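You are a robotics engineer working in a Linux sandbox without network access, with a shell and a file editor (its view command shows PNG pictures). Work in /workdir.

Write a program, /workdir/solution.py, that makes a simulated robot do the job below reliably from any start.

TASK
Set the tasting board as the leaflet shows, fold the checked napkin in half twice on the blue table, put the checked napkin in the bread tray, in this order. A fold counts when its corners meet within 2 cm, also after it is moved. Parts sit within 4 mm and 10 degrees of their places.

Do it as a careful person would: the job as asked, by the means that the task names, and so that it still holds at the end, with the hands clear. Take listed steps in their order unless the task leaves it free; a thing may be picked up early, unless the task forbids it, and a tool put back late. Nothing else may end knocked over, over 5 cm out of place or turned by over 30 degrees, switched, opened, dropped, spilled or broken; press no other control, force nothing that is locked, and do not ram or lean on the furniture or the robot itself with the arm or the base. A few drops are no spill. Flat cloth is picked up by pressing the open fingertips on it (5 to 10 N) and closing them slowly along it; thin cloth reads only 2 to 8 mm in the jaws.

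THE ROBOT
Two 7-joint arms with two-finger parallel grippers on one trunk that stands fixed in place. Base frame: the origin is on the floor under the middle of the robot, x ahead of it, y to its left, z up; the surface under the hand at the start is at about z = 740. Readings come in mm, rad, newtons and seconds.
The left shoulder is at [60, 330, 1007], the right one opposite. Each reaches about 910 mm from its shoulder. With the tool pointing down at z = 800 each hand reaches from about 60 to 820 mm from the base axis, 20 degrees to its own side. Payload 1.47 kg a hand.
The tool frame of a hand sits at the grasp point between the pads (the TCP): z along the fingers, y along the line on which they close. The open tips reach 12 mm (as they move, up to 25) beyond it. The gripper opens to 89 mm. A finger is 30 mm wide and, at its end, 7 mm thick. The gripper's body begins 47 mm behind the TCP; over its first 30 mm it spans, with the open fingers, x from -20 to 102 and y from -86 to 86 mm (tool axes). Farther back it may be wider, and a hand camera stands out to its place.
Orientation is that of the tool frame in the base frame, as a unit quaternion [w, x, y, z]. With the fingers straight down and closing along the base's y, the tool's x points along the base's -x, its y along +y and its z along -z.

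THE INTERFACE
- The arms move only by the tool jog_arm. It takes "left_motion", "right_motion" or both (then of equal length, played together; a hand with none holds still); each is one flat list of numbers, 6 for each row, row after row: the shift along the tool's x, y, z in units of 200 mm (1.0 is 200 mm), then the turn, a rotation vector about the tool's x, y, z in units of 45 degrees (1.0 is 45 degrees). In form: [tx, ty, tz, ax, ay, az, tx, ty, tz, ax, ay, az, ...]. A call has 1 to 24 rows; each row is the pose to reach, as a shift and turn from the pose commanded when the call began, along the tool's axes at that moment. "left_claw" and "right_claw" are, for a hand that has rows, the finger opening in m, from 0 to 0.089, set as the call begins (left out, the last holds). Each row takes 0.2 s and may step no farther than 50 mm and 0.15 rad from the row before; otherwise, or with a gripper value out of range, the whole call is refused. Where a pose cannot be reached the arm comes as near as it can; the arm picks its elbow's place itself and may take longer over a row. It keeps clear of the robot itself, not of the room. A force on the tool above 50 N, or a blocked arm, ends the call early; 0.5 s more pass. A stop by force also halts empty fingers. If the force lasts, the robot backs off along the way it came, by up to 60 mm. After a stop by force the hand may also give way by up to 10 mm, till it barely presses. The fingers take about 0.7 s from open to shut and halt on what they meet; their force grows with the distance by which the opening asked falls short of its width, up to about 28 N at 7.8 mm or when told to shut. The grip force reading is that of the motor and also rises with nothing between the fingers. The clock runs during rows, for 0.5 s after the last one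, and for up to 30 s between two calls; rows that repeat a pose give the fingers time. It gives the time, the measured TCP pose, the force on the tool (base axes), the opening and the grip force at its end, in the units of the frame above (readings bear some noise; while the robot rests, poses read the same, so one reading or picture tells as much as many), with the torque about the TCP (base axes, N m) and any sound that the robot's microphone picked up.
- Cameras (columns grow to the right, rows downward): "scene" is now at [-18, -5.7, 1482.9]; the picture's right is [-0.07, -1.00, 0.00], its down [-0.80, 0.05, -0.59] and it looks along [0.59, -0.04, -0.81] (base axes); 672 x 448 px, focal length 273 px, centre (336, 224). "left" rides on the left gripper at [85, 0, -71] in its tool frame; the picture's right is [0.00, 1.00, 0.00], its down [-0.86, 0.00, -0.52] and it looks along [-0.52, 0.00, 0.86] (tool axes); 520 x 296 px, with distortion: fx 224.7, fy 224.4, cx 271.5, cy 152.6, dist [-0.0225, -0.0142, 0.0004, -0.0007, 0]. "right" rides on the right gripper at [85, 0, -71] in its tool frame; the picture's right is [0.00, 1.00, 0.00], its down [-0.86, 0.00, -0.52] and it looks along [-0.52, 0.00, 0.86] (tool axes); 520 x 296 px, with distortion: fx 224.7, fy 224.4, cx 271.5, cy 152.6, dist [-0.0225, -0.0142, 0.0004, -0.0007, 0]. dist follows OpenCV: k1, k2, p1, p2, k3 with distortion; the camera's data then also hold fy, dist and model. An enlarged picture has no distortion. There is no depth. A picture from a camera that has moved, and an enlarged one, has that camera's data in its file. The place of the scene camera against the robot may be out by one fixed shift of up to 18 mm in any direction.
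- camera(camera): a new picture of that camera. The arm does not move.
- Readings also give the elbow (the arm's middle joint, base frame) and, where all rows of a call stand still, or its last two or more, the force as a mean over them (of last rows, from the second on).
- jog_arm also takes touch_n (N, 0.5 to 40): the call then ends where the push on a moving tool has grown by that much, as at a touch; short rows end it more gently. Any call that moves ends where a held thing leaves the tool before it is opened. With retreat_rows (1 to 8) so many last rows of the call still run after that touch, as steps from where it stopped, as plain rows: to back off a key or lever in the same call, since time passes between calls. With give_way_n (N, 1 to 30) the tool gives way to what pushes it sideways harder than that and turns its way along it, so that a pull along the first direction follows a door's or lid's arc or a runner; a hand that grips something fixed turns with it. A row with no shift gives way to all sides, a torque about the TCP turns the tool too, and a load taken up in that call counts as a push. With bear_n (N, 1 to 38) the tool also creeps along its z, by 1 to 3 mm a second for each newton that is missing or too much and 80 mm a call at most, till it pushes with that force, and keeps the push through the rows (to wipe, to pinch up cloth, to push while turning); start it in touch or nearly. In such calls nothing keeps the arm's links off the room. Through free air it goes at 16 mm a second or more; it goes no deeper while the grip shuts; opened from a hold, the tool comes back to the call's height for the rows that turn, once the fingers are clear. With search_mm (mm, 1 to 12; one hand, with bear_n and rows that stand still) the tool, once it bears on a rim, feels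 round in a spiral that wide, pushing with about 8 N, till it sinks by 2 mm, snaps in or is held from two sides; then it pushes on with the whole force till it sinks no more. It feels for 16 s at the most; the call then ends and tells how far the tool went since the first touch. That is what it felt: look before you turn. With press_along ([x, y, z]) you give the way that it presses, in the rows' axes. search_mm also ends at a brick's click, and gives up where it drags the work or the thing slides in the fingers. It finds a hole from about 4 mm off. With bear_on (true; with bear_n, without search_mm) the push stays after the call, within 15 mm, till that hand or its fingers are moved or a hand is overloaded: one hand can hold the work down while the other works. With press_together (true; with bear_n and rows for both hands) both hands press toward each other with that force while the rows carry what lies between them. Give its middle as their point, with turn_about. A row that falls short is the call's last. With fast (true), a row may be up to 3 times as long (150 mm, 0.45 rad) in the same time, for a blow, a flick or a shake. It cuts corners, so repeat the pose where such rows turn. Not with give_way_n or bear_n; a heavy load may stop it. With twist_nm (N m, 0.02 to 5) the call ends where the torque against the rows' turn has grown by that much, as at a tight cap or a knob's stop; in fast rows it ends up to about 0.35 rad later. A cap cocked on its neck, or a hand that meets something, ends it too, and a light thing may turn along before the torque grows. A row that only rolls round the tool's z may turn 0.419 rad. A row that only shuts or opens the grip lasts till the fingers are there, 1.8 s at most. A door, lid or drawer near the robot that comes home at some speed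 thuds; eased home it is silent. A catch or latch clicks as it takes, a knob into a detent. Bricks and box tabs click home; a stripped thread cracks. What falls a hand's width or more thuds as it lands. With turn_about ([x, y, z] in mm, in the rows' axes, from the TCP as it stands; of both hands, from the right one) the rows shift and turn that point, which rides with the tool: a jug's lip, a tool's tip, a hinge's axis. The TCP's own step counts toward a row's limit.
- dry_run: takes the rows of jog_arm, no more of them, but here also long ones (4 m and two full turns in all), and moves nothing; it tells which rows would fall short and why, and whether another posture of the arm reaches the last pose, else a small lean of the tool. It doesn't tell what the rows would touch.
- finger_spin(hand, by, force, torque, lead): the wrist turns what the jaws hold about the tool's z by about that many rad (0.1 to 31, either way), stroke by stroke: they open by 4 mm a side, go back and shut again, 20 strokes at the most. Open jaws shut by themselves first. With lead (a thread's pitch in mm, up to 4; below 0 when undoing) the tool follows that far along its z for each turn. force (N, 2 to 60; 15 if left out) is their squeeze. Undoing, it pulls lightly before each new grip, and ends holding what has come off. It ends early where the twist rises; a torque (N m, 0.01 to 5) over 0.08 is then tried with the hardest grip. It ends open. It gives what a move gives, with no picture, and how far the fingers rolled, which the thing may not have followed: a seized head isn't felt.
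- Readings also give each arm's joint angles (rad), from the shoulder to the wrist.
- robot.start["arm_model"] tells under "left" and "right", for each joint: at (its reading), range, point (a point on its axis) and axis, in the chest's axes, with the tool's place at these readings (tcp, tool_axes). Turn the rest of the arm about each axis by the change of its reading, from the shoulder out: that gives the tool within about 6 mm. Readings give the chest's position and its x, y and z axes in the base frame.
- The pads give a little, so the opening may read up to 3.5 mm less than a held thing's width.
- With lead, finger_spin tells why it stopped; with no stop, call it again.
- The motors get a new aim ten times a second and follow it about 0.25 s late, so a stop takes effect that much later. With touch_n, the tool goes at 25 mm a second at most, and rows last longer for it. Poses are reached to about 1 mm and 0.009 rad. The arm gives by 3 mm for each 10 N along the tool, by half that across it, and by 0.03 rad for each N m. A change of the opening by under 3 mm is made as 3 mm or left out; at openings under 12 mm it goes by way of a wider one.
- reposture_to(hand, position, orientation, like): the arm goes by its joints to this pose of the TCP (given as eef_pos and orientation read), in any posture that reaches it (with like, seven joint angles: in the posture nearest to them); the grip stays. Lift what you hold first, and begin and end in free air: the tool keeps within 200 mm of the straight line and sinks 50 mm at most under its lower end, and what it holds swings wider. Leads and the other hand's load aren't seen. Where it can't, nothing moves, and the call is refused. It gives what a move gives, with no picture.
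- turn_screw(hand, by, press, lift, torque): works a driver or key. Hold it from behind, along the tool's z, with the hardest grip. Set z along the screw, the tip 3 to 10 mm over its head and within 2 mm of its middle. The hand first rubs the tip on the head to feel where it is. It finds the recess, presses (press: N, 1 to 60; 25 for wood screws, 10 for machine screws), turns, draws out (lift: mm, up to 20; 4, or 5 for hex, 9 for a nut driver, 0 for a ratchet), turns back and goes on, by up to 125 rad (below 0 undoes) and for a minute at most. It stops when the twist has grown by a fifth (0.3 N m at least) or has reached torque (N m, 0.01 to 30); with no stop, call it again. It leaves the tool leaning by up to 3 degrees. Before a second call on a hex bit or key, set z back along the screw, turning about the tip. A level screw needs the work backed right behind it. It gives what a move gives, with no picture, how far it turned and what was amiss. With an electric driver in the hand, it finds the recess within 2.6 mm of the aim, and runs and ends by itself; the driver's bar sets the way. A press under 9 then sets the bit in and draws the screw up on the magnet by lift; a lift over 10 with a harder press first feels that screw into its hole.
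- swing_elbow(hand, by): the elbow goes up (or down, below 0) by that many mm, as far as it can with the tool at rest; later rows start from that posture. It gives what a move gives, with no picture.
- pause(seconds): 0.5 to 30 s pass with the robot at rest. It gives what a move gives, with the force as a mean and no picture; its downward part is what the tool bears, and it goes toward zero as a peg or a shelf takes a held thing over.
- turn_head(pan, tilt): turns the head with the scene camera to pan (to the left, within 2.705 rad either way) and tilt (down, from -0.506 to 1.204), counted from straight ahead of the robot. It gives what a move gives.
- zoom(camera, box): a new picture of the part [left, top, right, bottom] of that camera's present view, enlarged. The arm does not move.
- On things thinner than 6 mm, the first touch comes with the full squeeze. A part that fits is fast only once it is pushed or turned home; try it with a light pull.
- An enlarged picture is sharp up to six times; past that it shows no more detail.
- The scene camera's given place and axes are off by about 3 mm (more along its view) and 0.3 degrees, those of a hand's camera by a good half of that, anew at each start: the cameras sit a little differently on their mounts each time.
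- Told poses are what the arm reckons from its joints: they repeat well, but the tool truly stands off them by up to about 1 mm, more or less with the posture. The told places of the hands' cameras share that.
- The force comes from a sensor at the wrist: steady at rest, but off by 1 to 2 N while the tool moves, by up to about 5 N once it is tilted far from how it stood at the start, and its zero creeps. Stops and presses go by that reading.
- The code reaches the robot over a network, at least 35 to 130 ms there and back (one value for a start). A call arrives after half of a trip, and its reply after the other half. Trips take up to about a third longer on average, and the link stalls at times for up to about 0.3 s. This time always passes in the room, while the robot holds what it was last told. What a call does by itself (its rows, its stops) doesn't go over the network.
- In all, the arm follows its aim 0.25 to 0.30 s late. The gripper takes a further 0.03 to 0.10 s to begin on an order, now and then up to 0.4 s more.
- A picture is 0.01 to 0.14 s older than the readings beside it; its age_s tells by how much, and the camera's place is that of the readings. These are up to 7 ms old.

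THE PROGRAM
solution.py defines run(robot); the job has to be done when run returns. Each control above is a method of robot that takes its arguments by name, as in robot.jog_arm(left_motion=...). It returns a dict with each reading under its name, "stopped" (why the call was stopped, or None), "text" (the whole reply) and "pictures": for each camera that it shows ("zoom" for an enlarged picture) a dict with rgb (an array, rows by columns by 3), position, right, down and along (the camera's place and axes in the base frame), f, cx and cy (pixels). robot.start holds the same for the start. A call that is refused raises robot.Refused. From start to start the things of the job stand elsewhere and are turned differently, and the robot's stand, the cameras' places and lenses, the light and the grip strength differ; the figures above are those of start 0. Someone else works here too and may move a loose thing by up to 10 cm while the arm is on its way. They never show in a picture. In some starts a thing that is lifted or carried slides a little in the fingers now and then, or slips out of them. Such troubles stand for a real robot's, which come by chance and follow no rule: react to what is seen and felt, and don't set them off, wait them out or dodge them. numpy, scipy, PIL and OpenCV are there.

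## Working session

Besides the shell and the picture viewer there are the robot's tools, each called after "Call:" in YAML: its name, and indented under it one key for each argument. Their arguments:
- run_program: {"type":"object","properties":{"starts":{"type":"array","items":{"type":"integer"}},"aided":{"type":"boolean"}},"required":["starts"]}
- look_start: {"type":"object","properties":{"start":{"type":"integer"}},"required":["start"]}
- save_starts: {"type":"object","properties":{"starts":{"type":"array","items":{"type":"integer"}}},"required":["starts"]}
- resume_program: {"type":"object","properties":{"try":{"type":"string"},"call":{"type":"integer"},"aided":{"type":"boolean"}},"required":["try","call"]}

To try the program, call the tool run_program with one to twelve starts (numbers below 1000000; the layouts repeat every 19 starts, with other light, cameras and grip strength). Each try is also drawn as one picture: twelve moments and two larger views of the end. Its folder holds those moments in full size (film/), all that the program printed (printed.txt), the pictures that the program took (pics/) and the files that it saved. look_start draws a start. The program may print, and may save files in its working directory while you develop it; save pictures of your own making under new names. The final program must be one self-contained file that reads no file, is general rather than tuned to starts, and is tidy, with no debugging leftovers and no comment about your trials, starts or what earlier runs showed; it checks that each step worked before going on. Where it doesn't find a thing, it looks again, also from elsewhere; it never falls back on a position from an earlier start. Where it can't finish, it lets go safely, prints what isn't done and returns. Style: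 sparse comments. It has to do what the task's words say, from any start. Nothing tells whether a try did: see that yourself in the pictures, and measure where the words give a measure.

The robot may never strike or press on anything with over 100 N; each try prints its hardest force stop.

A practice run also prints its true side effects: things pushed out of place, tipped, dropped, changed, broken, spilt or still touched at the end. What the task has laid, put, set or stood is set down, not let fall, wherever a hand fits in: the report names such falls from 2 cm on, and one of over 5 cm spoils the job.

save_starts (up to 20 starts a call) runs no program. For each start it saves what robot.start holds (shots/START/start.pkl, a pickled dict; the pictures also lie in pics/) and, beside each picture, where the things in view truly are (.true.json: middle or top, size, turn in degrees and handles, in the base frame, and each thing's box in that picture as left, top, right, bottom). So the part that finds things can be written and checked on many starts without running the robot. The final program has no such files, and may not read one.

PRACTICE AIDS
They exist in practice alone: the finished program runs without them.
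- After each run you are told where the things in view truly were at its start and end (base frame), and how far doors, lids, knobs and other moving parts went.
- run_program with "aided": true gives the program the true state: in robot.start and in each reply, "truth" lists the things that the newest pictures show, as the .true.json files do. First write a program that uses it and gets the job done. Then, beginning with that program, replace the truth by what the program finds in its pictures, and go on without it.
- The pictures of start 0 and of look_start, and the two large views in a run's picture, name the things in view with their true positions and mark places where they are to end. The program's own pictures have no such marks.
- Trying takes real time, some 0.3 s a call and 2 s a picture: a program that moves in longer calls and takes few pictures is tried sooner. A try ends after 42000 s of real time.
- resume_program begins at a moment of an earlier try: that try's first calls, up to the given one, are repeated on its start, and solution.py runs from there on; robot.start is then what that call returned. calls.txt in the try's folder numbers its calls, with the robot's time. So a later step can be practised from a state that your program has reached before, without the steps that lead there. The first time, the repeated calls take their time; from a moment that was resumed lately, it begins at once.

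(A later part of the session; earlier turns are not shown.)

View /workdir/runs/195_start272/film.png

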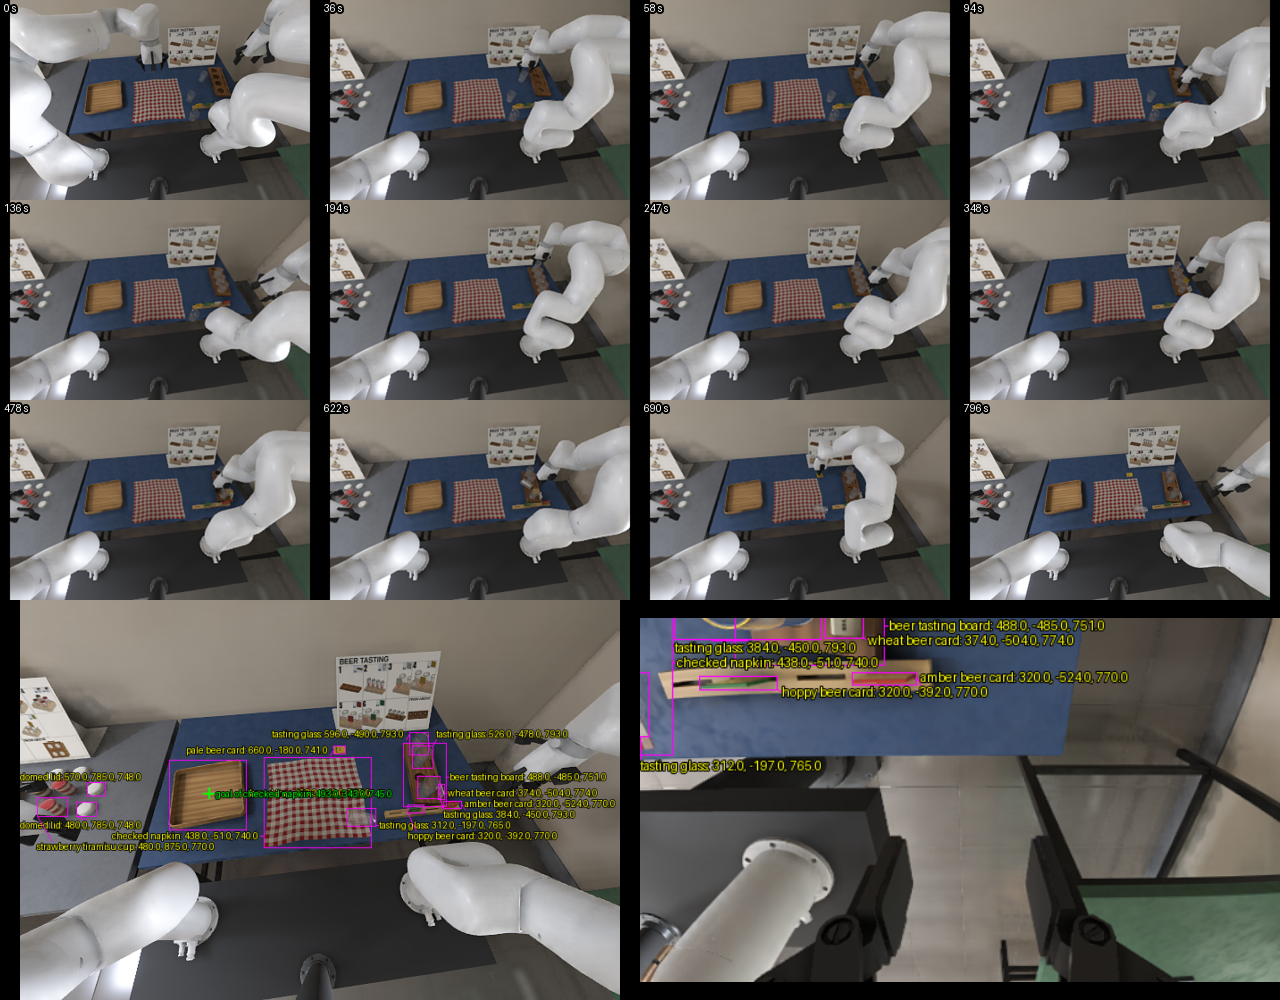

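```bash
cd /workdir && cat src/board.py
```

```text
# ---------------------------------------------------------------- setting the board

CLEAR = 915.0


def low_route(survey, start, goal, obstacles, wary=2.5, own=70):
    """Points for the foot of a carried thing: low, and over bare table if it can be, so that a slip does no harm.

    An obstacle is a middle, the distance to keep from it and the height of its top.
    What the survey shows within `own` of the start is the thing itself.
    """
    cells, bare = survey.points[::5, ::5], survey.bare[::5, ::5]
    raised = (survey.board.distance(cells) < 35) | (bare < 26) & (apart(cells, start) >= own)
    height = np.where(raised, BOARD_TOP, TABLE)
    for centre, radius, top in obstacles:
        near = apart(cells, centre) < min(radius, apart(centre, start) - 8, apart(centre, goal) - 8)
        height[near] = np.maximum(height[near], top)
    cost = 1 + wary * np.clip(1 - bare / 45, 0, 1) + np.maximum(height - BOARD_TOP, 0) / 8 + survey.leaflet[::5, ::5]
    index = np.arange(cost.size).reshape(cost.shape)
    links = [(index[1:-1, 1:-1].ravel(), np.roll(index, (i, j), (0, 1))[1:-1, 1:-1].ravel(), math.hypot(i, j))
             for i, j in itertools.product((-1, 0, 1), repeat=2) if i or j]
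    a, b, w = (np.concatenate(v) for v in zip(*[(a, b, d * cost.ravel()[b]) for a, b, d in links]))
    cells = cells.reshape(-1, 3)
    first, last = (np.argmin(np.linalg.norm((cells - p)[:, :2], axis=1)) for p in (start, goal))
    before = dijkstra(sparse.csr_matrix((w, (a, b)), (cost.size,) * 2), indices=first, return_predecessors=True)[1]
    chain = [last]
    while before[chain[0]] >= 0:
        chain.insert(0, before[chain[0]])
    route = np.vstack([start, start, cells[chain[1:-1]], goal, goal])
    route[1:-1] = ndimage.uniform_filter1d(route, 3, axis=0)[1:-1]
    route[:, 2] = ndimage.maximum_filter1d(height.ravel()[[first, first, *chain[1:-1], last, last]], 5) + 14
    return route


def carry_along(arms, route, yaw, below, turn_at=0):
    """Takes the point `below` the TCP along the route, turning to `yaw` at one of its points."""
    before = arms.pose(R)[3]
    poses = [within_reach(R, p, before, below) for p in route[:turn_at + 1]]
    arms.follow({R: poses + [within_reach(R, p, yaw, below) for p in route[turn_at:]]}, step=15)


def settle(arms, goal, below=0.0):
    """Goes to a pose, and on till the readings put the point `below` the TCP in its place."""
    arms.move({R: goal}, rest=1)
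    for _ in range(3):
        error = goal[:3] - arms.tcp(R) + below * (axes(goal) - arms.tool(R))[:, 2]
        if np.linalg.norm(error) < 0.25:
            break
        arms.shift_by([R], error, rest=1)


def rise(arms):
    arms.move({R: within_reach(R, at_height(arms.tcp(R), max(CLEAR, arms.tcp(R)[2])), arms.pose(R)[3])})


def travel(arms, p, yaw, opening):
    rise(arms)
    arms.move({R: within_reach(R, at_height(p, CLEAR), yaw)}, {R: opening})


def camera_room(survey, p, yaw):
    """How far the hand's camera keeps from the leaflet, and the wrist from its stop; negative if they do not."""
    housing = [p - 105 * heading(yaw) + s * heading(yaw + PI / 2) for s in (-35, 35)]
    return min(15 - survey.value(survey.leaflet, housing).max() / 2, 100 * (2.75 - abs(wrap(yaw - middle_yaw(p)))))


def board_yaw(survey, p):
    """The yaw at which the jaws close across the board at p."""
    yaws = [wrist_yaw(survey.board.angle + a, p) for a in (0, PI)]
    return max(yaws, key=lambda yaw: camera_room(survey, p, yaw) + math.cos(yaw) - 0.7 * math.sin(yaw))


def refit_board(arms, view, board):
    """The board by the part of the hand's picture that lies above the fingers; None if it is not there."""
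    view.rgb = view.rgb[:int(view.project(arms.tcp(R) + arms.tool(R) @ [15, 0, 25])[1])]
    board, support = board.fitted(view, 5)
    return board if support > 16 else None


def press_down(arms, goal, depth, below):
    """Lowers what is held from `goal` till it bears. Returns the depth still missing and where it bears."""
    settle(arms, goal, below)
    force, torque = arms.force(R), arms.torque(R)
    arms.shift_by([R], (depth + 8) * axes(goal)[:, 2], touch_n=2.5, step=4)
    arms.shift_by([R], [0, 0, 0], rest=4, bear_n=4)
    force, torque = arms.force(R) - force, arms.torque(R) - torque
    contact = (np.cross(UP, torque) - below * at_height(force, 0)) / max(force[2], 1)
    return depth - (goal[2] - arms.tcp(R)[2]), contact


def back_up(arms, z):
    arms.move({R: shifted(arms.pose(R), (z - arms.tcp(R)[2]) * UP)}, step=6)


def glass_yaw(survey, glass, wanted):
    """The yaw nearest to `wanted` at which the open fingers and the camera have room at this glass."""
    others = [(g, 28) for g in survey.glasses if apart(g, glass) > 30] + [(p, 4) for p in survey.rack]

    def room(yaw):
        gaps = [math.hypot(max(abs((p - glass) @ heading(yaw)) - 15, 0),
                           max(abs((p - glass) @ heading(yaw + PI / 2)) - 50, 0)) - r for p, r in others]
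        return min(gaps + [camera_room(survey, glass, yaw), 8])

    return max((wrist_yaw(wanted + a, glass) for a in span(-PI, PI, PI / 18)),
               key=lambda yaw: room(yaw) - 0.5 * abs(yaw - wanted))


def pick_glass(arms, rim, yaw, levels):
    """Grips a glass that stands on one of these levels from above. Returns its rim's middle."""
    travel(arms, rim, yaw, 72)
    for _ in range(3):
        arms.move({R: within_reach(R, rim + 50 * UP, yaw)}, rest=1)
        view = arms.look(R, rim, 50)
        rims = [r for z in levels for r in find_rims(view, at_height(rim, z + RIM_HEIGHT), 20)]
        rim = fit_rim(view, max(rims, key=lambda r: r[0])[1], 5, 7) if rims else None
        if rim is None:
            break
        if apart(rim, arms.tcp(R)) < 5:
            arms.move({R: within_reach(R, rim + 30 * UP, yaw)})
            if arms.move({R: within_reach(R, rim - 5 * UP, yaw)}, touch_n=4):
                break
            arms.grip({R: 42})
            if 46 < arms.width(R) < 57:
                return rim
            arms.grip({R: 72})
            break
    raise Failed("the glass is not where it was")


def rim_in_hand(arms, view, expected):
    """The middle of the held glass's rim in tool axes."""
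    for slid in (0, 8, 16):
        rim = fit_rim(view, arms.tcp(R) + arms.tool(R) @ (expected + slid * UP), 7, 0)
        if rim is not None and arms.width(R) > 46:
            return (rim - arms.tcp(R)) @ arms.tool(R)
    raise Failed("the glass is not in the hand")


def seat_glass(arms, goal, below):
    """Lowers the held glass into the well under it, moving away from wherever it bears on the rim."""
    for allowed in (2, 2, 2, 3, 3, 5, 5):
        missing, contact = press_down(arms, goal, BOARD_TOP + 4 - SEAT, below)
        if missing < allowed:
            return
        back_up(arms, goal[2])
        goal = shifted(goal, -unit(contact) * (1.5 if missing < 8 else 2.5))
    raise Failed("the glass does not go into its well")


def release_glass(arms, well):
    """Lets go of the glass in its well and looks at it; if it leans, moves its foot under it."""
    seated, upright = arms.pose(R), at_height(well, SEAT + RIM_HEIGHT)
    for allowed in (4.5, 4.5, 6, 12):
        arms.grip({R: 66})
        arms.move({R: shifted(seated, 62 * UP)}, {R: 76}, rest=1)
        rim = fit_rim(arms.look(R, upright, 45), upright, 10, 5)
        off = np.inf if rim is None else np.linalg.norm(rim - upright)
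        if off < allowed:
            return
        if off > 18 or arms.move({R: seated}, touch_n=4):
            break
        arms.grip({R: 42})
        seated = shifted(seated, 2.5 * unit(at_height(rim - upright, 0)))
        arms.move({R: seated}, rest=1)
    raise Failed("the glass does not stand in its well")


def place_glass(arms, survey, filled):
    """Stands one more glass in a well. Returns the number of that well."""
    board = survey.board
    empty = [k for k in range(4) if k not in filled]
    survey.search(arms, lambda: survey.loose_glasses(filled))
    loose = survey.loose_glasses(filled)
    glass, k = min(itertools.product(loose, empty), key=lambda pair: apart(pair[0], board.wells[pair[1]]))
    yaw = board_yaw(survey, board.wells[k])
    levels = [TABLE] if board.distance(glass) > 10 else [SEAT, BOARD_TOP]
    rim = pick_glass(arms, glass, glass_yaw(survey, glass, yaw), levels)
    gripped = (rim - arms.tcp(R)) @ arms.tool(R)
    first_seen = rim_in_hand(arms, arms.look(R), gripped)
    others = [g for g in loose if g is not glass] + [board.wells[j] for j in filled]
    obstacles = [(g, 80, SEAT + 90) for g in others] + [(p, 44, RACK_SEAT + CARD_HEIGHT) for p in survey.rack]
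    route = low_route(survey, rim, board.wells[k], obstacles)
    edge = max(1, int(np.argmax([board.distance(p) < 60 for p in route])))
    held, way_back = gripped, route[:0]
    try:
        for leg in (route[:edge], route[edge:]):
            room = [min([apart(p, g) for g in others] + [80]) for p in leg]
            carry_along(arms, leg, yaw, held[2] + RIM_HEIGHT, int(np.argmax(room)))
            way_back = np.vstack([leg[::-1], way_back])
            arms.shift_by([R], [0, 0, 0])
            view = arms.look(R)
            slid = rim_in_hand(arms, view, first_seen) - first_seen
            held = gripped + slid * (np.linalg.norm(slid) > 4)
            board = refit_board(arms, view, board) or board
        if board is survey.board:
            raise Failed("the board is not where it was")
        below = held[2] + RIM_HEIGHT
        goal = within_reach(R, board.wells[k] + 4 * UP + held[0] * heading(yaw), wrap(board.angle, yaw, PI), below)
        seat_glass(arms, goal, below)
    except Failed:
        if len(way_back) and arms.width(R) > 46:
            carry_along(arms, way_back, arms.pose(R)[3], held[2] + RIM_HEIGHT)
        raise
    release_glass(arms, board.wells[k])
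    return k


def hand_room(survey, route, yaw, half_width=55):
    """How far the hand's body keeps from the glasses and the leaflet while the fingertips are on the table."""
    offsets = np.reshape(survey.board.wells, (-1, 1, 3)) - route
    gaps = np.hypot(np.maximum(np.abs(offsets @ heading(yaw) + 41) - 61, 0),
                    np.maximum(np.abs(offsets @ heading(yaw + PI / 2)) - half_width, 0))
    return min(gaps.min() - 28, *(camera_room(survey, p, yaw) + 5 for p in route))


def roomy_yaw(survey, route):
    yaws = wrist_yaw(PI + np.array(sorted(span(-PI, PI, PI / 12), key=abs)), route[0])
    return max(yaws, key=lambda yaw: min(hand_room(survey, np.array(route), yaw), 15))


def clear_spot(survey, fallen, size, glasses):
    """A place on the bare table for a fallen thing, with room for a leaning hand to its left and right."""
    cells, bare = survey.points[::5, ::5], survey.bare[::5, ::5]
    bare = np.where(apart(cells, fallen) < 60, np.maximum(bare, 30), bare)
    room = 80 - np.maximum(size + 30 - 2 * bare, 0)
    cards = [top for top, _ in survey.cards.values() if top is not fallen] + survey.board.slots
    for p, radius in [(card, 2) for card in cards] + [(glass, RIM_RADIUS) for glass in glasses]:
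        offset = p - cells
        room = np.minimum(room, np.hypot(offset[..., 0], offset[..., 1] - offset[..., 1].clip(-150, 230)) - radius)
    return cells.reshape(-1, 3)[np.argmax(room - apart(cells, [480, -300]) / 8)]


def look_down(arms, survey, near, radius):
    yaw = roomy_yaw(survey, [near])
    travel(arms, near, yaw, 54)
    arms.move({R: within_reach(R, at_height(near + 40 * heading(yaw), 810 + radius), yaw)}, rest=1)
    return arms.look(R, at_height(near, TABLE), radius)


def look_at_card(arms, survey, near, colour):
    """A picture of a fallen card from above, and the points at which it shows the card."""
    for _ in range(3):
        view = look_down(arms, survey, near, 70)
        face = card_face(view, near, colour)
        if face is None:
            break
        if apart(face.mean(0), near) < 25:
            return view, face
        near = face.mean(0)
    raise Failed(f"the {colour} card is not where it was")


def drag_card(arms, survey, route):
    """Draws a fallen card along the route under the shut fingertips, for as long as they stay on it."""
    middle, yaw = route[0], roomy_yaw(survey, route)
    travel(arms, middle, yaw, 0)
    arms.move({R: within_reach(R, at_height(middle, SEAT + 95), yaw, SHUT)})
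    touched = arms.move({R: within_reach(R, at_height(middle, TABLE - 5), yaw, SHUT)}, touch_n=2.5)
    if not touched or arms.tcp(R)[2] > TABLE + CARD_HEIGHT + SHUT:
        raise Failed("the fallen card is out of reach")
    for p in route:
        z = arms.tcp(R)[2] + SHUT * arms.tool(R)[2, 2]
        if z < TABLE + 1.2 or arms.move({R: within_reach(R, at_height(p, z), yaw, SHUT)}, step=4, rest=3, bear_n=4):
            return


def grip_edges(arms, goal, opening):
    """Takes a fallen card by its edges, with the fingertips on the table."""
    arms.move({R: shifted(goal, 50 * UP)}, {R: opening})
    arms.touch_down({R: goal})
    for gap in np.arange(opening, CARD_HEIGHT + 3, -8):
        arms.shift_by([R], [0, 0, 0], {R: gap}, rest=3, bear_n=2)
    arms.shift_by([R], 1.0 * UP)
    arms.grip({R: CARD_WIDTH - 8})
    if not arms.holds(R):
        raise Failed("the card is not in the hand")


def grip_sides(arms, goal, opening):
    """Takes a fallen glass by its sides, with the fingertips clear of the table."""
    arms.move({R: shifted(goal, 65 * UP)}, {R: opening})
    if not arms.move({R: shifted(goal, 9 * UP)}, touch_n=4):
        arms.grip({R: 40})
    if not arms.holds(R):
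        raise Failed("the glass is not in the hand")


def move_fallen(arms, take, route, opening, yaw, turned):
    """Takes a fallen thing at `yaw`, carries it along the route and lays it down at the yaw `turned`."""
    travel(arms, route[0], yaw, opening)
    take(arms, fingertips_at(at_height(route[0], TABLE), yaw, opening), opening)
    end = at_height(route[-1], arms.tcp(R)[2])
    turn = [pose(end + 32 * UP, a) for a in (yaw, turned) if turned != yaw]
    arms.follow({R: [pose(p + (end[2] - TABLE) * UP, yaw) for p in route] + turn}, step=15)
    arms.move({R: pose(end + UP, turned)}, step=5)
    arms.grip({R: opening})


def turn_to_left(survey, route, angle, sides):
    """The yaws at which to take a lying thing and to lay it down, so that its top points most to the left; or None."""
    def roomy(yaws, points):
        return [yaw for yaw in wrist_yaw(yaws, points[-1]) if hand_room(survey, points, yaw) > 12]

    takes, lays = roomy(angle + 2 * PI / sides * np.arange(sides), route), roomy(PI / 36 * np.arange(72), route[-1:])
    return min(itertools.product(takes, lays), default=None,
               key=lambda yaws: abs(wrap(angle + yaws[1] - yaws[0] - PI / 2)) + 0.01 * abs(yaws[1] - yaws[0]))


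def lay_card_ready(arms, survey, colour):
    """Brings a fallen card to a clear spot, flat and with its top to the left. Returns its pose."""
    def way_from(p):
        return low_route(survey, p, spot, obstacles, wary=30)

    near = survey.cards[colour][0]
    spot = clear_spot(survey, near, CARD_HEIGHT, survey.board.wells)
    obstacles = [(well, 90, SEAT + 90) for well in survey.board.wells] + [(p, 44, BOARD_TOP) for p in survey.rack]
    obstacles += [(top, 55, top[2]) for other, (top, _) in survey.cards.items() if other != colour]
    for _ in range(7):
        view, face = look_at_card(arms, survey, near, colour)
        flat = fit_flat_card(view, face, colour)
        if flat and apart(flat[0], spot) < 15 and abs(wrap(flat[1] - PI / 2)) < 0.15:
            return flat
        route = way_from(flat[0] if flat else face.mean(0))
        yaws = flat and turn_to_left(survey, route, flat[1], 4)
        grips = ((p, wrist_yaw(a, p)) for p, a in wide_grips(view, face))
        grip = next(((p, a) for p, a in grips if hand_room(survey, np.vstack([p, route]), a, 86) > 8), None)
        if yaws:
            width = CARD_WIDTH if abs(math.cos(yaws[0] - flat[1])) > 0.5 else CARD_HEIGHT
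            move_fallen(arms, grip_edges, route, width + 10, *yaws)
        elif grip:
            move_fallen(arms, grip_edges, way_from(grip[0]), WIDE, grip[1], grip[1])
        else:
            drag_card(arms, survey, route)
        near = arms.tcp(R)
    raise Failed(f"the {colour} card cannot be laid flat")


def tip_up(arms, take, middle, angle, opening, below):
    """Takes a lying thing with a leaning hand and stands it on its foot, which is `below` that point of it."""
    up = heading(angle)
    goal = fingertips_at(at_height(middle, TABLE), angle, opening, -up[:2])
    travel(arms, middle, angle, opening)
    arms.move({R: shifted(goal, 130 * UP)})
    take(arms, goal, opening)
    now, held, pivot = arms.pose(R), (middle - arms.tcp(R)) @ arms.tool(R), at_height(middle, TABLE + below + 13)
    turning = [shifted(now, np.r_[0, 0, 0, 0, a * up[:2]]) for a in np.linspace(0, PI / 2, 14)]
    arms.follow({R: [pose(pivot - axes(P) @ held, P[3], P[4:]) for P in turning]}, step=15, rest=2)
    arms.shift_by([R], -25 * UP, touch_n=2, step=3)
    arms.shift_by([R], [0, 0, 0], rest=4, bear_n=2)
    arms.grip({R: opening + 2})
    arms.shift_by([R], 70 * UP, step=15)


def stand_glass(arms, survey, near):
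    """Brings a glass that lies near that point to a clear spot and stands it up. Returns whether one lay there."""
    glasses = survey.board.wells + [g for g in survey.glasses if apart(g, near) > 60]
    spot = clear_spot(survey, near, RIM_HEIGHT + 10, glasses)
    obstacles = [(g, 90, SEAT + 90) for g in glasses] + [(p, 64, RACK_SEAT + CARD_HEIGHT) for p in survey.rack]
    obstacles += [(p, 95, BOARD_TOP) for p in survey.board.wells + survey.board.slots]
    for _ in range(6):
        view = look_down(arms, survey, near, 110)
        lying = [glass for glass in survey.lying_glasses(view) if apart(glass[0], near) < 70]
        if not lying or find_rims(view, at_height(lying[0][0], TABLE + RIM_HEIGHT), 20):
            return False
        middle, angle = lying[0]
        if apart(middle, near) > 15:
            near = middle
        elif apart(middle, spot) < 25 and abs(wrap(angle - PI / 2)) < 0.25:
            tip_up(arms, grip_sides, middle + 3 * heading(angle), wrap(angle), 70, RIM_HEIGHT / 2 + 7)
            return True
        else:
            route = low_route(survey, middle, spot, obstacles, wary=30)
            yaws = turn_to_left(survey, route, angle, 2)
            if not yaws:
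                break
            move_fallen(arms, grip_sides, route, 70, *yaws)
            near = spot
    raise Failed("the fallen glass cannot be stood up")


def find_standing_card(arms, top, angle, colour, yaw):
    """Centres the hand over a card. Returns its top edge and direction, or None if it does not stand there."""
    def view_from(height):
        arms.move({R: within_reach(R, at_height(top, height), wrap(angle, yaw, PI))}, rest=1)
        return arms.look(R, top, 40)

    travel(arms, top, yaw, 22)
    view = view_from(870)
    found, face = fit_card(view, top, angle, colour), card_face(view, top, colour)
    if not found and face is not None and not fit_flat_card(view, face, colour):
        top, angle = standing_card(view, face)
        found = fit_card(view_from(870), top, angle, colour)
    for _ in range(3):
        if not found:
            break
        top, angle = found
        found = fit_card(view_from(845), top, angle, colour)
        if found and apart(found[0], top) < 1.5 and abs(found[1] - angle) < 0.03:
            return found
    return None


def pick_card(arms, survey, colour, turn):
    """Grips a card by its faces, standing it up first if it has fallen. Returns the middle of its top edge.

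    A card in the rack is taken with the hand turned by `turn` against it, so that its front stays in front.
    """
    top, angle = survey.cards[colour]
    in_rack = abs(wrap(angle, -PI / 2, PI) + PI / 2) < 0.4
    yaw = wrist_yaw(wrap(angle, -PI / 2, PI) + turn, top) if in_rack else wrap(angle, middle_yaw(top), PI)
    found = find_standing_card(arms, top, angle, colour, yaw)
    if not found:
        middle, to_top = lay_card_ready(arms, survey, colour)
        tip_up(arms, grip_edges, middle - 1.5 * UP, to_top, 54, CARD_HEIGHT / 2)
        top, angle = at_height(middle, TABLE + CARD_HEIGHT), to_top - PI / 2
        found = find_standing_card(arms, top, angle, colour, wrap(angle, middle_yaw(top), PI))
    if found:
        top, yaw = found[0], wrap(found[1], arms.pose(R)[3], PI)
        settle(arms, within_reach(R, top + 36 * UP, yaw))
        if not arms.move({R: within_reach(R, top + 8 * UP, yaw)}, touch_n=4):
            arms.grip({R: 0})
            if 1.2 < arms.width(R) < 5:
                return top
        arms.grip({R: 22})
    raise Failed(f"the {colour} card is not where it was")


def slot_in(arms, goal, depth, below):
    """Lowers the held card into the slot under it, feeling for the slot if it bears on the rim."""
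    along, across = heading(goal[3]), heading(goal[3] + PI / 2)
    for u, v in [*itertools.product((0, 1.3, -1.3), (0, 0.9, -0.9)), (0, 2.2), (0, -2.2)]:
        if press_down(arms, shifted(goal, u * along + v * across), depth, below)[0] < 5:
            return
        back_up(arms, goal[2])
    raise Failed("the card does not go into its slot")


def insert_card(arms, board, k, yaw, below):
    """Stands the held card on the wood beside its slot, looks, and moves it over into the slot."""
    arms.move({R: within_reach(R, board.slots[k] + 7 * board.front + 14 * UP, yaw, below)}, rest=1)
    board = refit_board(arms, arms.look(R), board) or board
    beside = within_reach(R, board.slots[k] + 7 * board.front + 12 * UP, wrap(board.angle, yaw, PI), below)
    slid = press_down(arms, beside, 12, below)[0]
    if abs(slid) > 2:
        arms.grip({R: 12})
        arms.grip({R: 0})
    below += slid
    foot, outward = at_height(arms.tcp(R) + below * arms.tool(R)[:, 2], BOARD_TOP), -heading(arms.pose(R)[3])
    try:
        shift, turn = card_to_slot(arms.look(R, foot + 22 * outward, 22), foot, outward, board, k)
        goal = shifted(arms.pose(R), np.r_[shift + 3.5 * UP, turn])
    finally:
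        back_up(arms, arms.tcp(R)[2] + 3.5)
    slot_in(arms, goal, BOARD_TOP + 2.5 - SEAT, below)
    return board


def look_at_slot(arms, board, k):
    """The top edge of the card in the k-th slot, or None, and whether it is home; the hand is over that slot."""
    top = at_height(board.slots[k], SEAT + CARD_HEIGHT)
    arms.move({R: within_reach(R, top + 48 * UP, arms.pose(R)[3])})
    arms.grip({R: 22}, rest=1)
    found = fit_card(arms.look(R, top, 35), top, board.angle, list(CARDS)[k])
    return found, bool(found) and abs((found[0] - top) @ board.along) < 5 and apart(found[0], top) < 10


def place_card(arms, survey, k, again):
    """Stands the k-th card in the k-th slot, with the face that was to the front still to the front."""
    board, colour = survey.board, list(CARDS)[k]
    yaw = board_yaw(survey, board.slots[k])
    if again:
        travel(arms, board.slots[k], yaw, 22)
        found, home = look_at_slot(arms, board, k)
        if home:
            return
        if found and apart(found[0], board.slots[k]) < 15:
            survey.cards[colour] = found
    survey.search(arms, lambda: colour in survey.cards)
    top = pick_card(arms, survey, colour, yaw - board.angle)
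    home, below = arms.pose(R), arms.tcp(R)[2] - top[2] + CARD_HEIGHT
    cards = [(slot, board.angle) for slot in board.slots[:k]]
    cards += [survey.cards[c] for c in list(CARDS)[k + 1:] if c in survey.cards]
    obstacles = [(well, 56, SEAT + 90) for well in board.wells]
    obstacles += [(p + u * heading(a), 32, SEAT + CARD_HEIGHT) for u in (-20, 0, 20) for p, a in cards]
    route = low_route(survey, top, board.slots[k] + 7 * board.front, obstacles, own=0)
    arms.shift_by([R], 18 * UP, step=6)
    room = [min([apart(p, o[0]) for o in obstacles] + [50]) for p in route]
    carry_along(arms, route, yaw, below, int(np.argmax(room)))
    try:
        board = insert_card(arms, board, k, yaw, below)
    except Failed:
        if arms.width(R) > 1.2:
            carry_along(arms, route[::-1], home[3], below, len(route) - 1 - int(np.argmax(room)))
            slot_in(arms, shifted(home, 17 * UP), 17, below)
            arms.grip({R: 22})
        raise
    lean = 0.08 * board.front  # keeps the opening finger off the glass
    arms.move({R: shifted(arms.pose(R), np.r_[(arms.tcp(R)[2] - SEAT - 6) * lean + 2 * UP, 0, -lean[:2]])}, rest=1)
    arms.grip({R: 13})
    if not look_at_slot(arms, board, k)[1]:
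        raise Failed(f"the {colour} card does not stand in its slot")


def attempt(arms, step, tries=4):
    """Runs a step, and again after a failure; the step is told how often it has failed."""
    for failures in range(tries):
        try:
            return step(failures)
        except (Failed, arms.robot.Refused) as problem:
            make_safe(arms)
            if failures == tries - 1:
                raise Failed(str(problem))
            print(f"{problem}; trying again")


def make_safe(arms):
    """Sets down whatever the hands hold, and raises them."""
    for h in HANDS:
        if arms.holds(h):
            if arms.move({h: shifted(arms.pose(h), (TABLE + 15 - arms.tcp(h)[2]) * UP)}, touch_n=3, step=3):
                arms.grip({h: min(arms.width(h) + 14, OPEN)})
        elif not arms.asked[h]:
            arms.grip({h: 24})
        arms.shift_by([h], max(CLEAR - arms.tcp(h)[2], 0) * UP, give_way_n=25)


def set_board(arms):
    def survey():
        nonlocal board
        seen = Survey(arms, board)
        board = seen.board
        return seen

    def calibrate(_):
        nonlocal board
        seen = survey()
        near = board.centre - 70 * X
        travel(arms, near, wrist_yaw(1.5 * PI, near), OPEN)
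        arms.shift_by([R], [0, 0, 0], rest=3)
        arms.calibrate_hand(R)
        close, support = board.fitted(arms.look(R), 40)
        if support < 35:
            raise Failed("the board is not where it was")
        arms.calibrate_scene(seen.view, board.wells + board.slots, close.wells + close.slots)
        board = close

    def next_glass(failures):
        seen = survey()
        if failures > 1 or not seen.loose_glasses(filled):
            if any(stand_glass(arms, seen, middle) for middle, _ in seen.lying_glasses(seen.view)):
                seen = survey()
        filled.append(place_glass(arms, seen, filled))

    board, filled = None, []
    attempt(arms, calibrate)
    for _ in range(4):
        attempt(arms, next_glass, 5)
    for k in range(4):
        attempt(arms, lambda failures: place_card(arms, survey(), k, failures), 5)
```

```bash
cd /workdir && ls runs/195_start272/pics | grep png | awk -F_ '$1>330' | tr '\n' ' '; echo; sed -n '340,545p' runs/195_start272/calls.txt | cut -c1-170; cat dev/mont.py
```

```text
348_zoom.png 349_zoom.png 350_zoom.png 351_zoom.png 356_zoom.png 359_right.png 364_zoom.png 366_zoom.png 370_zoom.png 399_zoom.png 404_zoom.png 405_zoom.png 406_zoom.png 407_zoom.png 413_zoom.png 416_right.png 420_zoom.png 422_zoom.png 427_zoom.png 459_zoom.png 464_zoom.png 465_zoom.png 466_zoom.png 467_zoom.png 473_zoom.png 476_right.png 481_zoom.png 483_zoom.png 487_zoom.png 532_zoom.png 545_zoom.png 546_zoom.png 547_zoom.png 548_zoom.png 554_zoom.png 558_zoom.png 562_zoom.png 566_zoom.png 583_zoom.png 
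340 464.4 s jog_arm
341 466.3 s jog_arm
342 468.2 s jog_arm
343 470.0 s jog_arm
344 471.9 s jog_arm
345 473.8 s jog_arm
346 475.6 s jog_arm
347 477.5 s jog_arm
348 479.4 s jog_arm
349 481.3 s jog_arm
350 483.1 s jog_arm
351 485.0 s jog_arm
352 486.5 s jog_arm
353 487.4 s jog_arm
354 488.6 s jog_arm
355 488.7 s zoom
356 489.6 s jog_arm
357 490.5 s jog_arm
358 494.0 s jog_arm
359 495.3 s reposture_to
360 495.4 s zoom
361 495.5 s zoom
362 495.6 s zoom
363 495.8 s zoom
364 498.0 s jog_arm
365 501.4 s jog_arm
366 502.5 s jog_arm
367 503.6 s jog_arm
368 503.7 s zoom
369 504.8 s jog_arm
370 508.6 s jog_arm
371 508.8 s camera
372 509.9 s jog_arm
373 511.7 s jog_arm
374 513.0 s jog_arm
375 513.1 s zoom
376 515.6 s jog_arm
377 515.7 s zoom
378 517.1 s jog_arm
379 522.5 s jog_arm
380 524.2 s jog_arm
381 525.5 s jog_arm
382 525.6 s zoom
383 527.3 s jog_arm
384 530.9 s jog_arm
385 532.1 s jog_arm
386 536.3 s jog_arm
387 537.8 s jog_arm
388 539.3 s jog_arm
389 540.9 s jog_arm
390 542.8 s jog_arm
391 544.7 s jog_arm
392 546.5 s jog_arm
393 548.4 s jog_arm
394 550.3 s jog_arm
395 552.1 s jog_arm
396 554.0 s jog_arm
397 555.9 s jog_arm
398 557.7 s jog_arm
399 559.6 s jog_arm
400 561.5 s jog_arm
401 563.4 s jog_arm
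402 565.2 s jog_arm
403 567.1 s jog_arm
404 569.0 s jog_arm
405 570.9 s jog_arm
406 572.7 s jog_arm
407 574.6 s jog_arm
408 576.5 s jog_arm
409 578.1 s jog_arm
410 579.5 s jog_arm
411 580.8 s jog_arm
412 580.9 s zoom
413 581.8 s jog_arm
414 582.7 s jog_arm
415 586.2 s jog_arm
416 587.5 s reposture_to
417 587.6 s zoom
418 587.7 s zoom
419 587.8 s zoom
420 588.0 s zoom
421 590.1 s jog_arm
422 593.5 s jog_arm
423 594.6 s jog_arm
424 595.7 s jog_arm
425 595.8 s zoom
426 596.9 s jog_arm
427 600.8 s jog_arm
428 600.9 s camera
429 601.9 s jog_arm
430 607.4 s jog_arm
431 608.6 s jog_arm
432 609.9 s jog_arm
433 610.0 s zoom
434 611.1 s jog_arm
435 611.2 s zoom
436 612.3 s jog_arm
437 613.4 s jog_arm
438 614.6 s jog_arm
439 614.8 s zoom
440 616.7 s jog_arm
441 620.4 s jog_arm
442 621.5 s jog_arm
443 625.7 s jog_arm
444 627.2 s jog_arm
445 628.7 s jog_arm
446 630.3 s jog_arm
447 632.2 s jog_arm
448 634.1 s jog_arm
449 636.0 s jog_arm
450 637.8 s jog_arm
451 639.7 s jog_arm
452 641.6 s jog_arm
453 643.4 s jog_arm
454 645.3 s jog_arm
455 647.2 s jog_arm
456 649.0 s jog_arm
457 651.1 s jog_arm
458 653.0 s jog_arm
459 654.9 s jog_arm
460 656.7 s jog_arm
461 658.6 s jog_arm
462 660.5 s jog_arm
463 662.3 s jog_arm
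464 664.2 s jog_arm
465 666.1 s jog_arm
466 667.9 s jog_arm
467 670.0 s jog_arm
468 672.1 s jog_arm
469 674.1 s jog_arm
470 676.2 s jog_arm
471 678.3 s jog_arm
472 680.4 s jog_arm
473 682.4 s jog_arm
474 684.5 s jog_arm
475 686.6 s jog_arm
476 688.4 s jog_arm
477 690.1 s jog_arm
478 691.6 s jog_arm
479 693.6 s jog_arm
480 694.9 s jog_arm
481 695.1 s zoom
482 696.1 s jog_arm
483 700.4 s jog_arm
484 701.8 s jog_arm
485 702.6 s jog_arm
486 704.1 s jog_arm
487 705.6 s jog_arm
488 706.5 s jog_arm
489 708.1 s jog_arm
490 712.0 s jog_arm
491 712.9 s jog_arm
492 714.4 s jog_arm
493 718.6 s jog_arm
494 718.8 s zoom
495 718.9 s zoom
496 719.0 s zoom
497 719.1 s zoom
498 722.1 s jog_arm
499 725.6 s jog_arm
500 726.7 s jog_arm
501 727.7 s jog_arm
502 727.9 s zoom
503 728.9 s jog_arm
504 731.6 s jog_arm
505 732.9 s jog_arm
506 733.0 s zoom
507 734.2 s jog_arm
508 736.7 s jog_arm
509 738.0 s jog_arm
510 738.1 s zoom
511 739.0 s jog_arm
512 741.6 s jog_arm
513 742.8 s jog_arm
514 743.0 s zoom
515 744.0 s jog_arm
516 745.4 s jog_arm
517 746.8 s jog_arm
518 747.9 s jog_arm
519 749.4 s jog_arm
520 750.8 s jog_arm
521 751.7 s jog_arm
522 753.5 s jog_arm
523 759.0 s jog_arm
524 763.9 s jog_arm
525 765.9 s jog_arm
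526 767.6 s jog_arm
527 769.1 s jog_arm
528 774.1 s jog_arm
529 775.4 s jog_arm
530 775.5 s zoom
531 776.4 s jog_arm
532 780.1 s jog_arm
533 782.6 s jog_arm
534 783.8 s jog_arm
535 784.9 s jog_arm
536 786.2 s jog_arm
537 787.0 s jog_arm
538 788.3 s jog_arm
539 789.2 s jog_arm
540 790.0 s jog_arm
541 796.1 s jog_arm
import sys, glob
from PIL import Image, ImageDraw
out=sys.argv[1]; cols=int(sys.argv[2]); sc=float(sys.argv[3]); fs=sys.argv[4:]
ims=[Image.open(f).convert('RGB') for f in fs]
ims=[i.resize((int(i.width*sc),int(i.height*sc)),Image.LANCZOS) for i in ims]
w=max(i.width for i in ims);h=max(i.height for i in ims)
rows=(len(ims)+cols-1)//cols
M=Image.new('RGB',(w*cols,h*rows))
for k,i in enumerate(ims):
    ImageDraw.Draw(i).text((3,3),fs[k].split('/')[-1][:-4],fill=(255,255,0))
    M.paste(i,(w*(k%cols),h*(k//cols)))
M.save(out)
```

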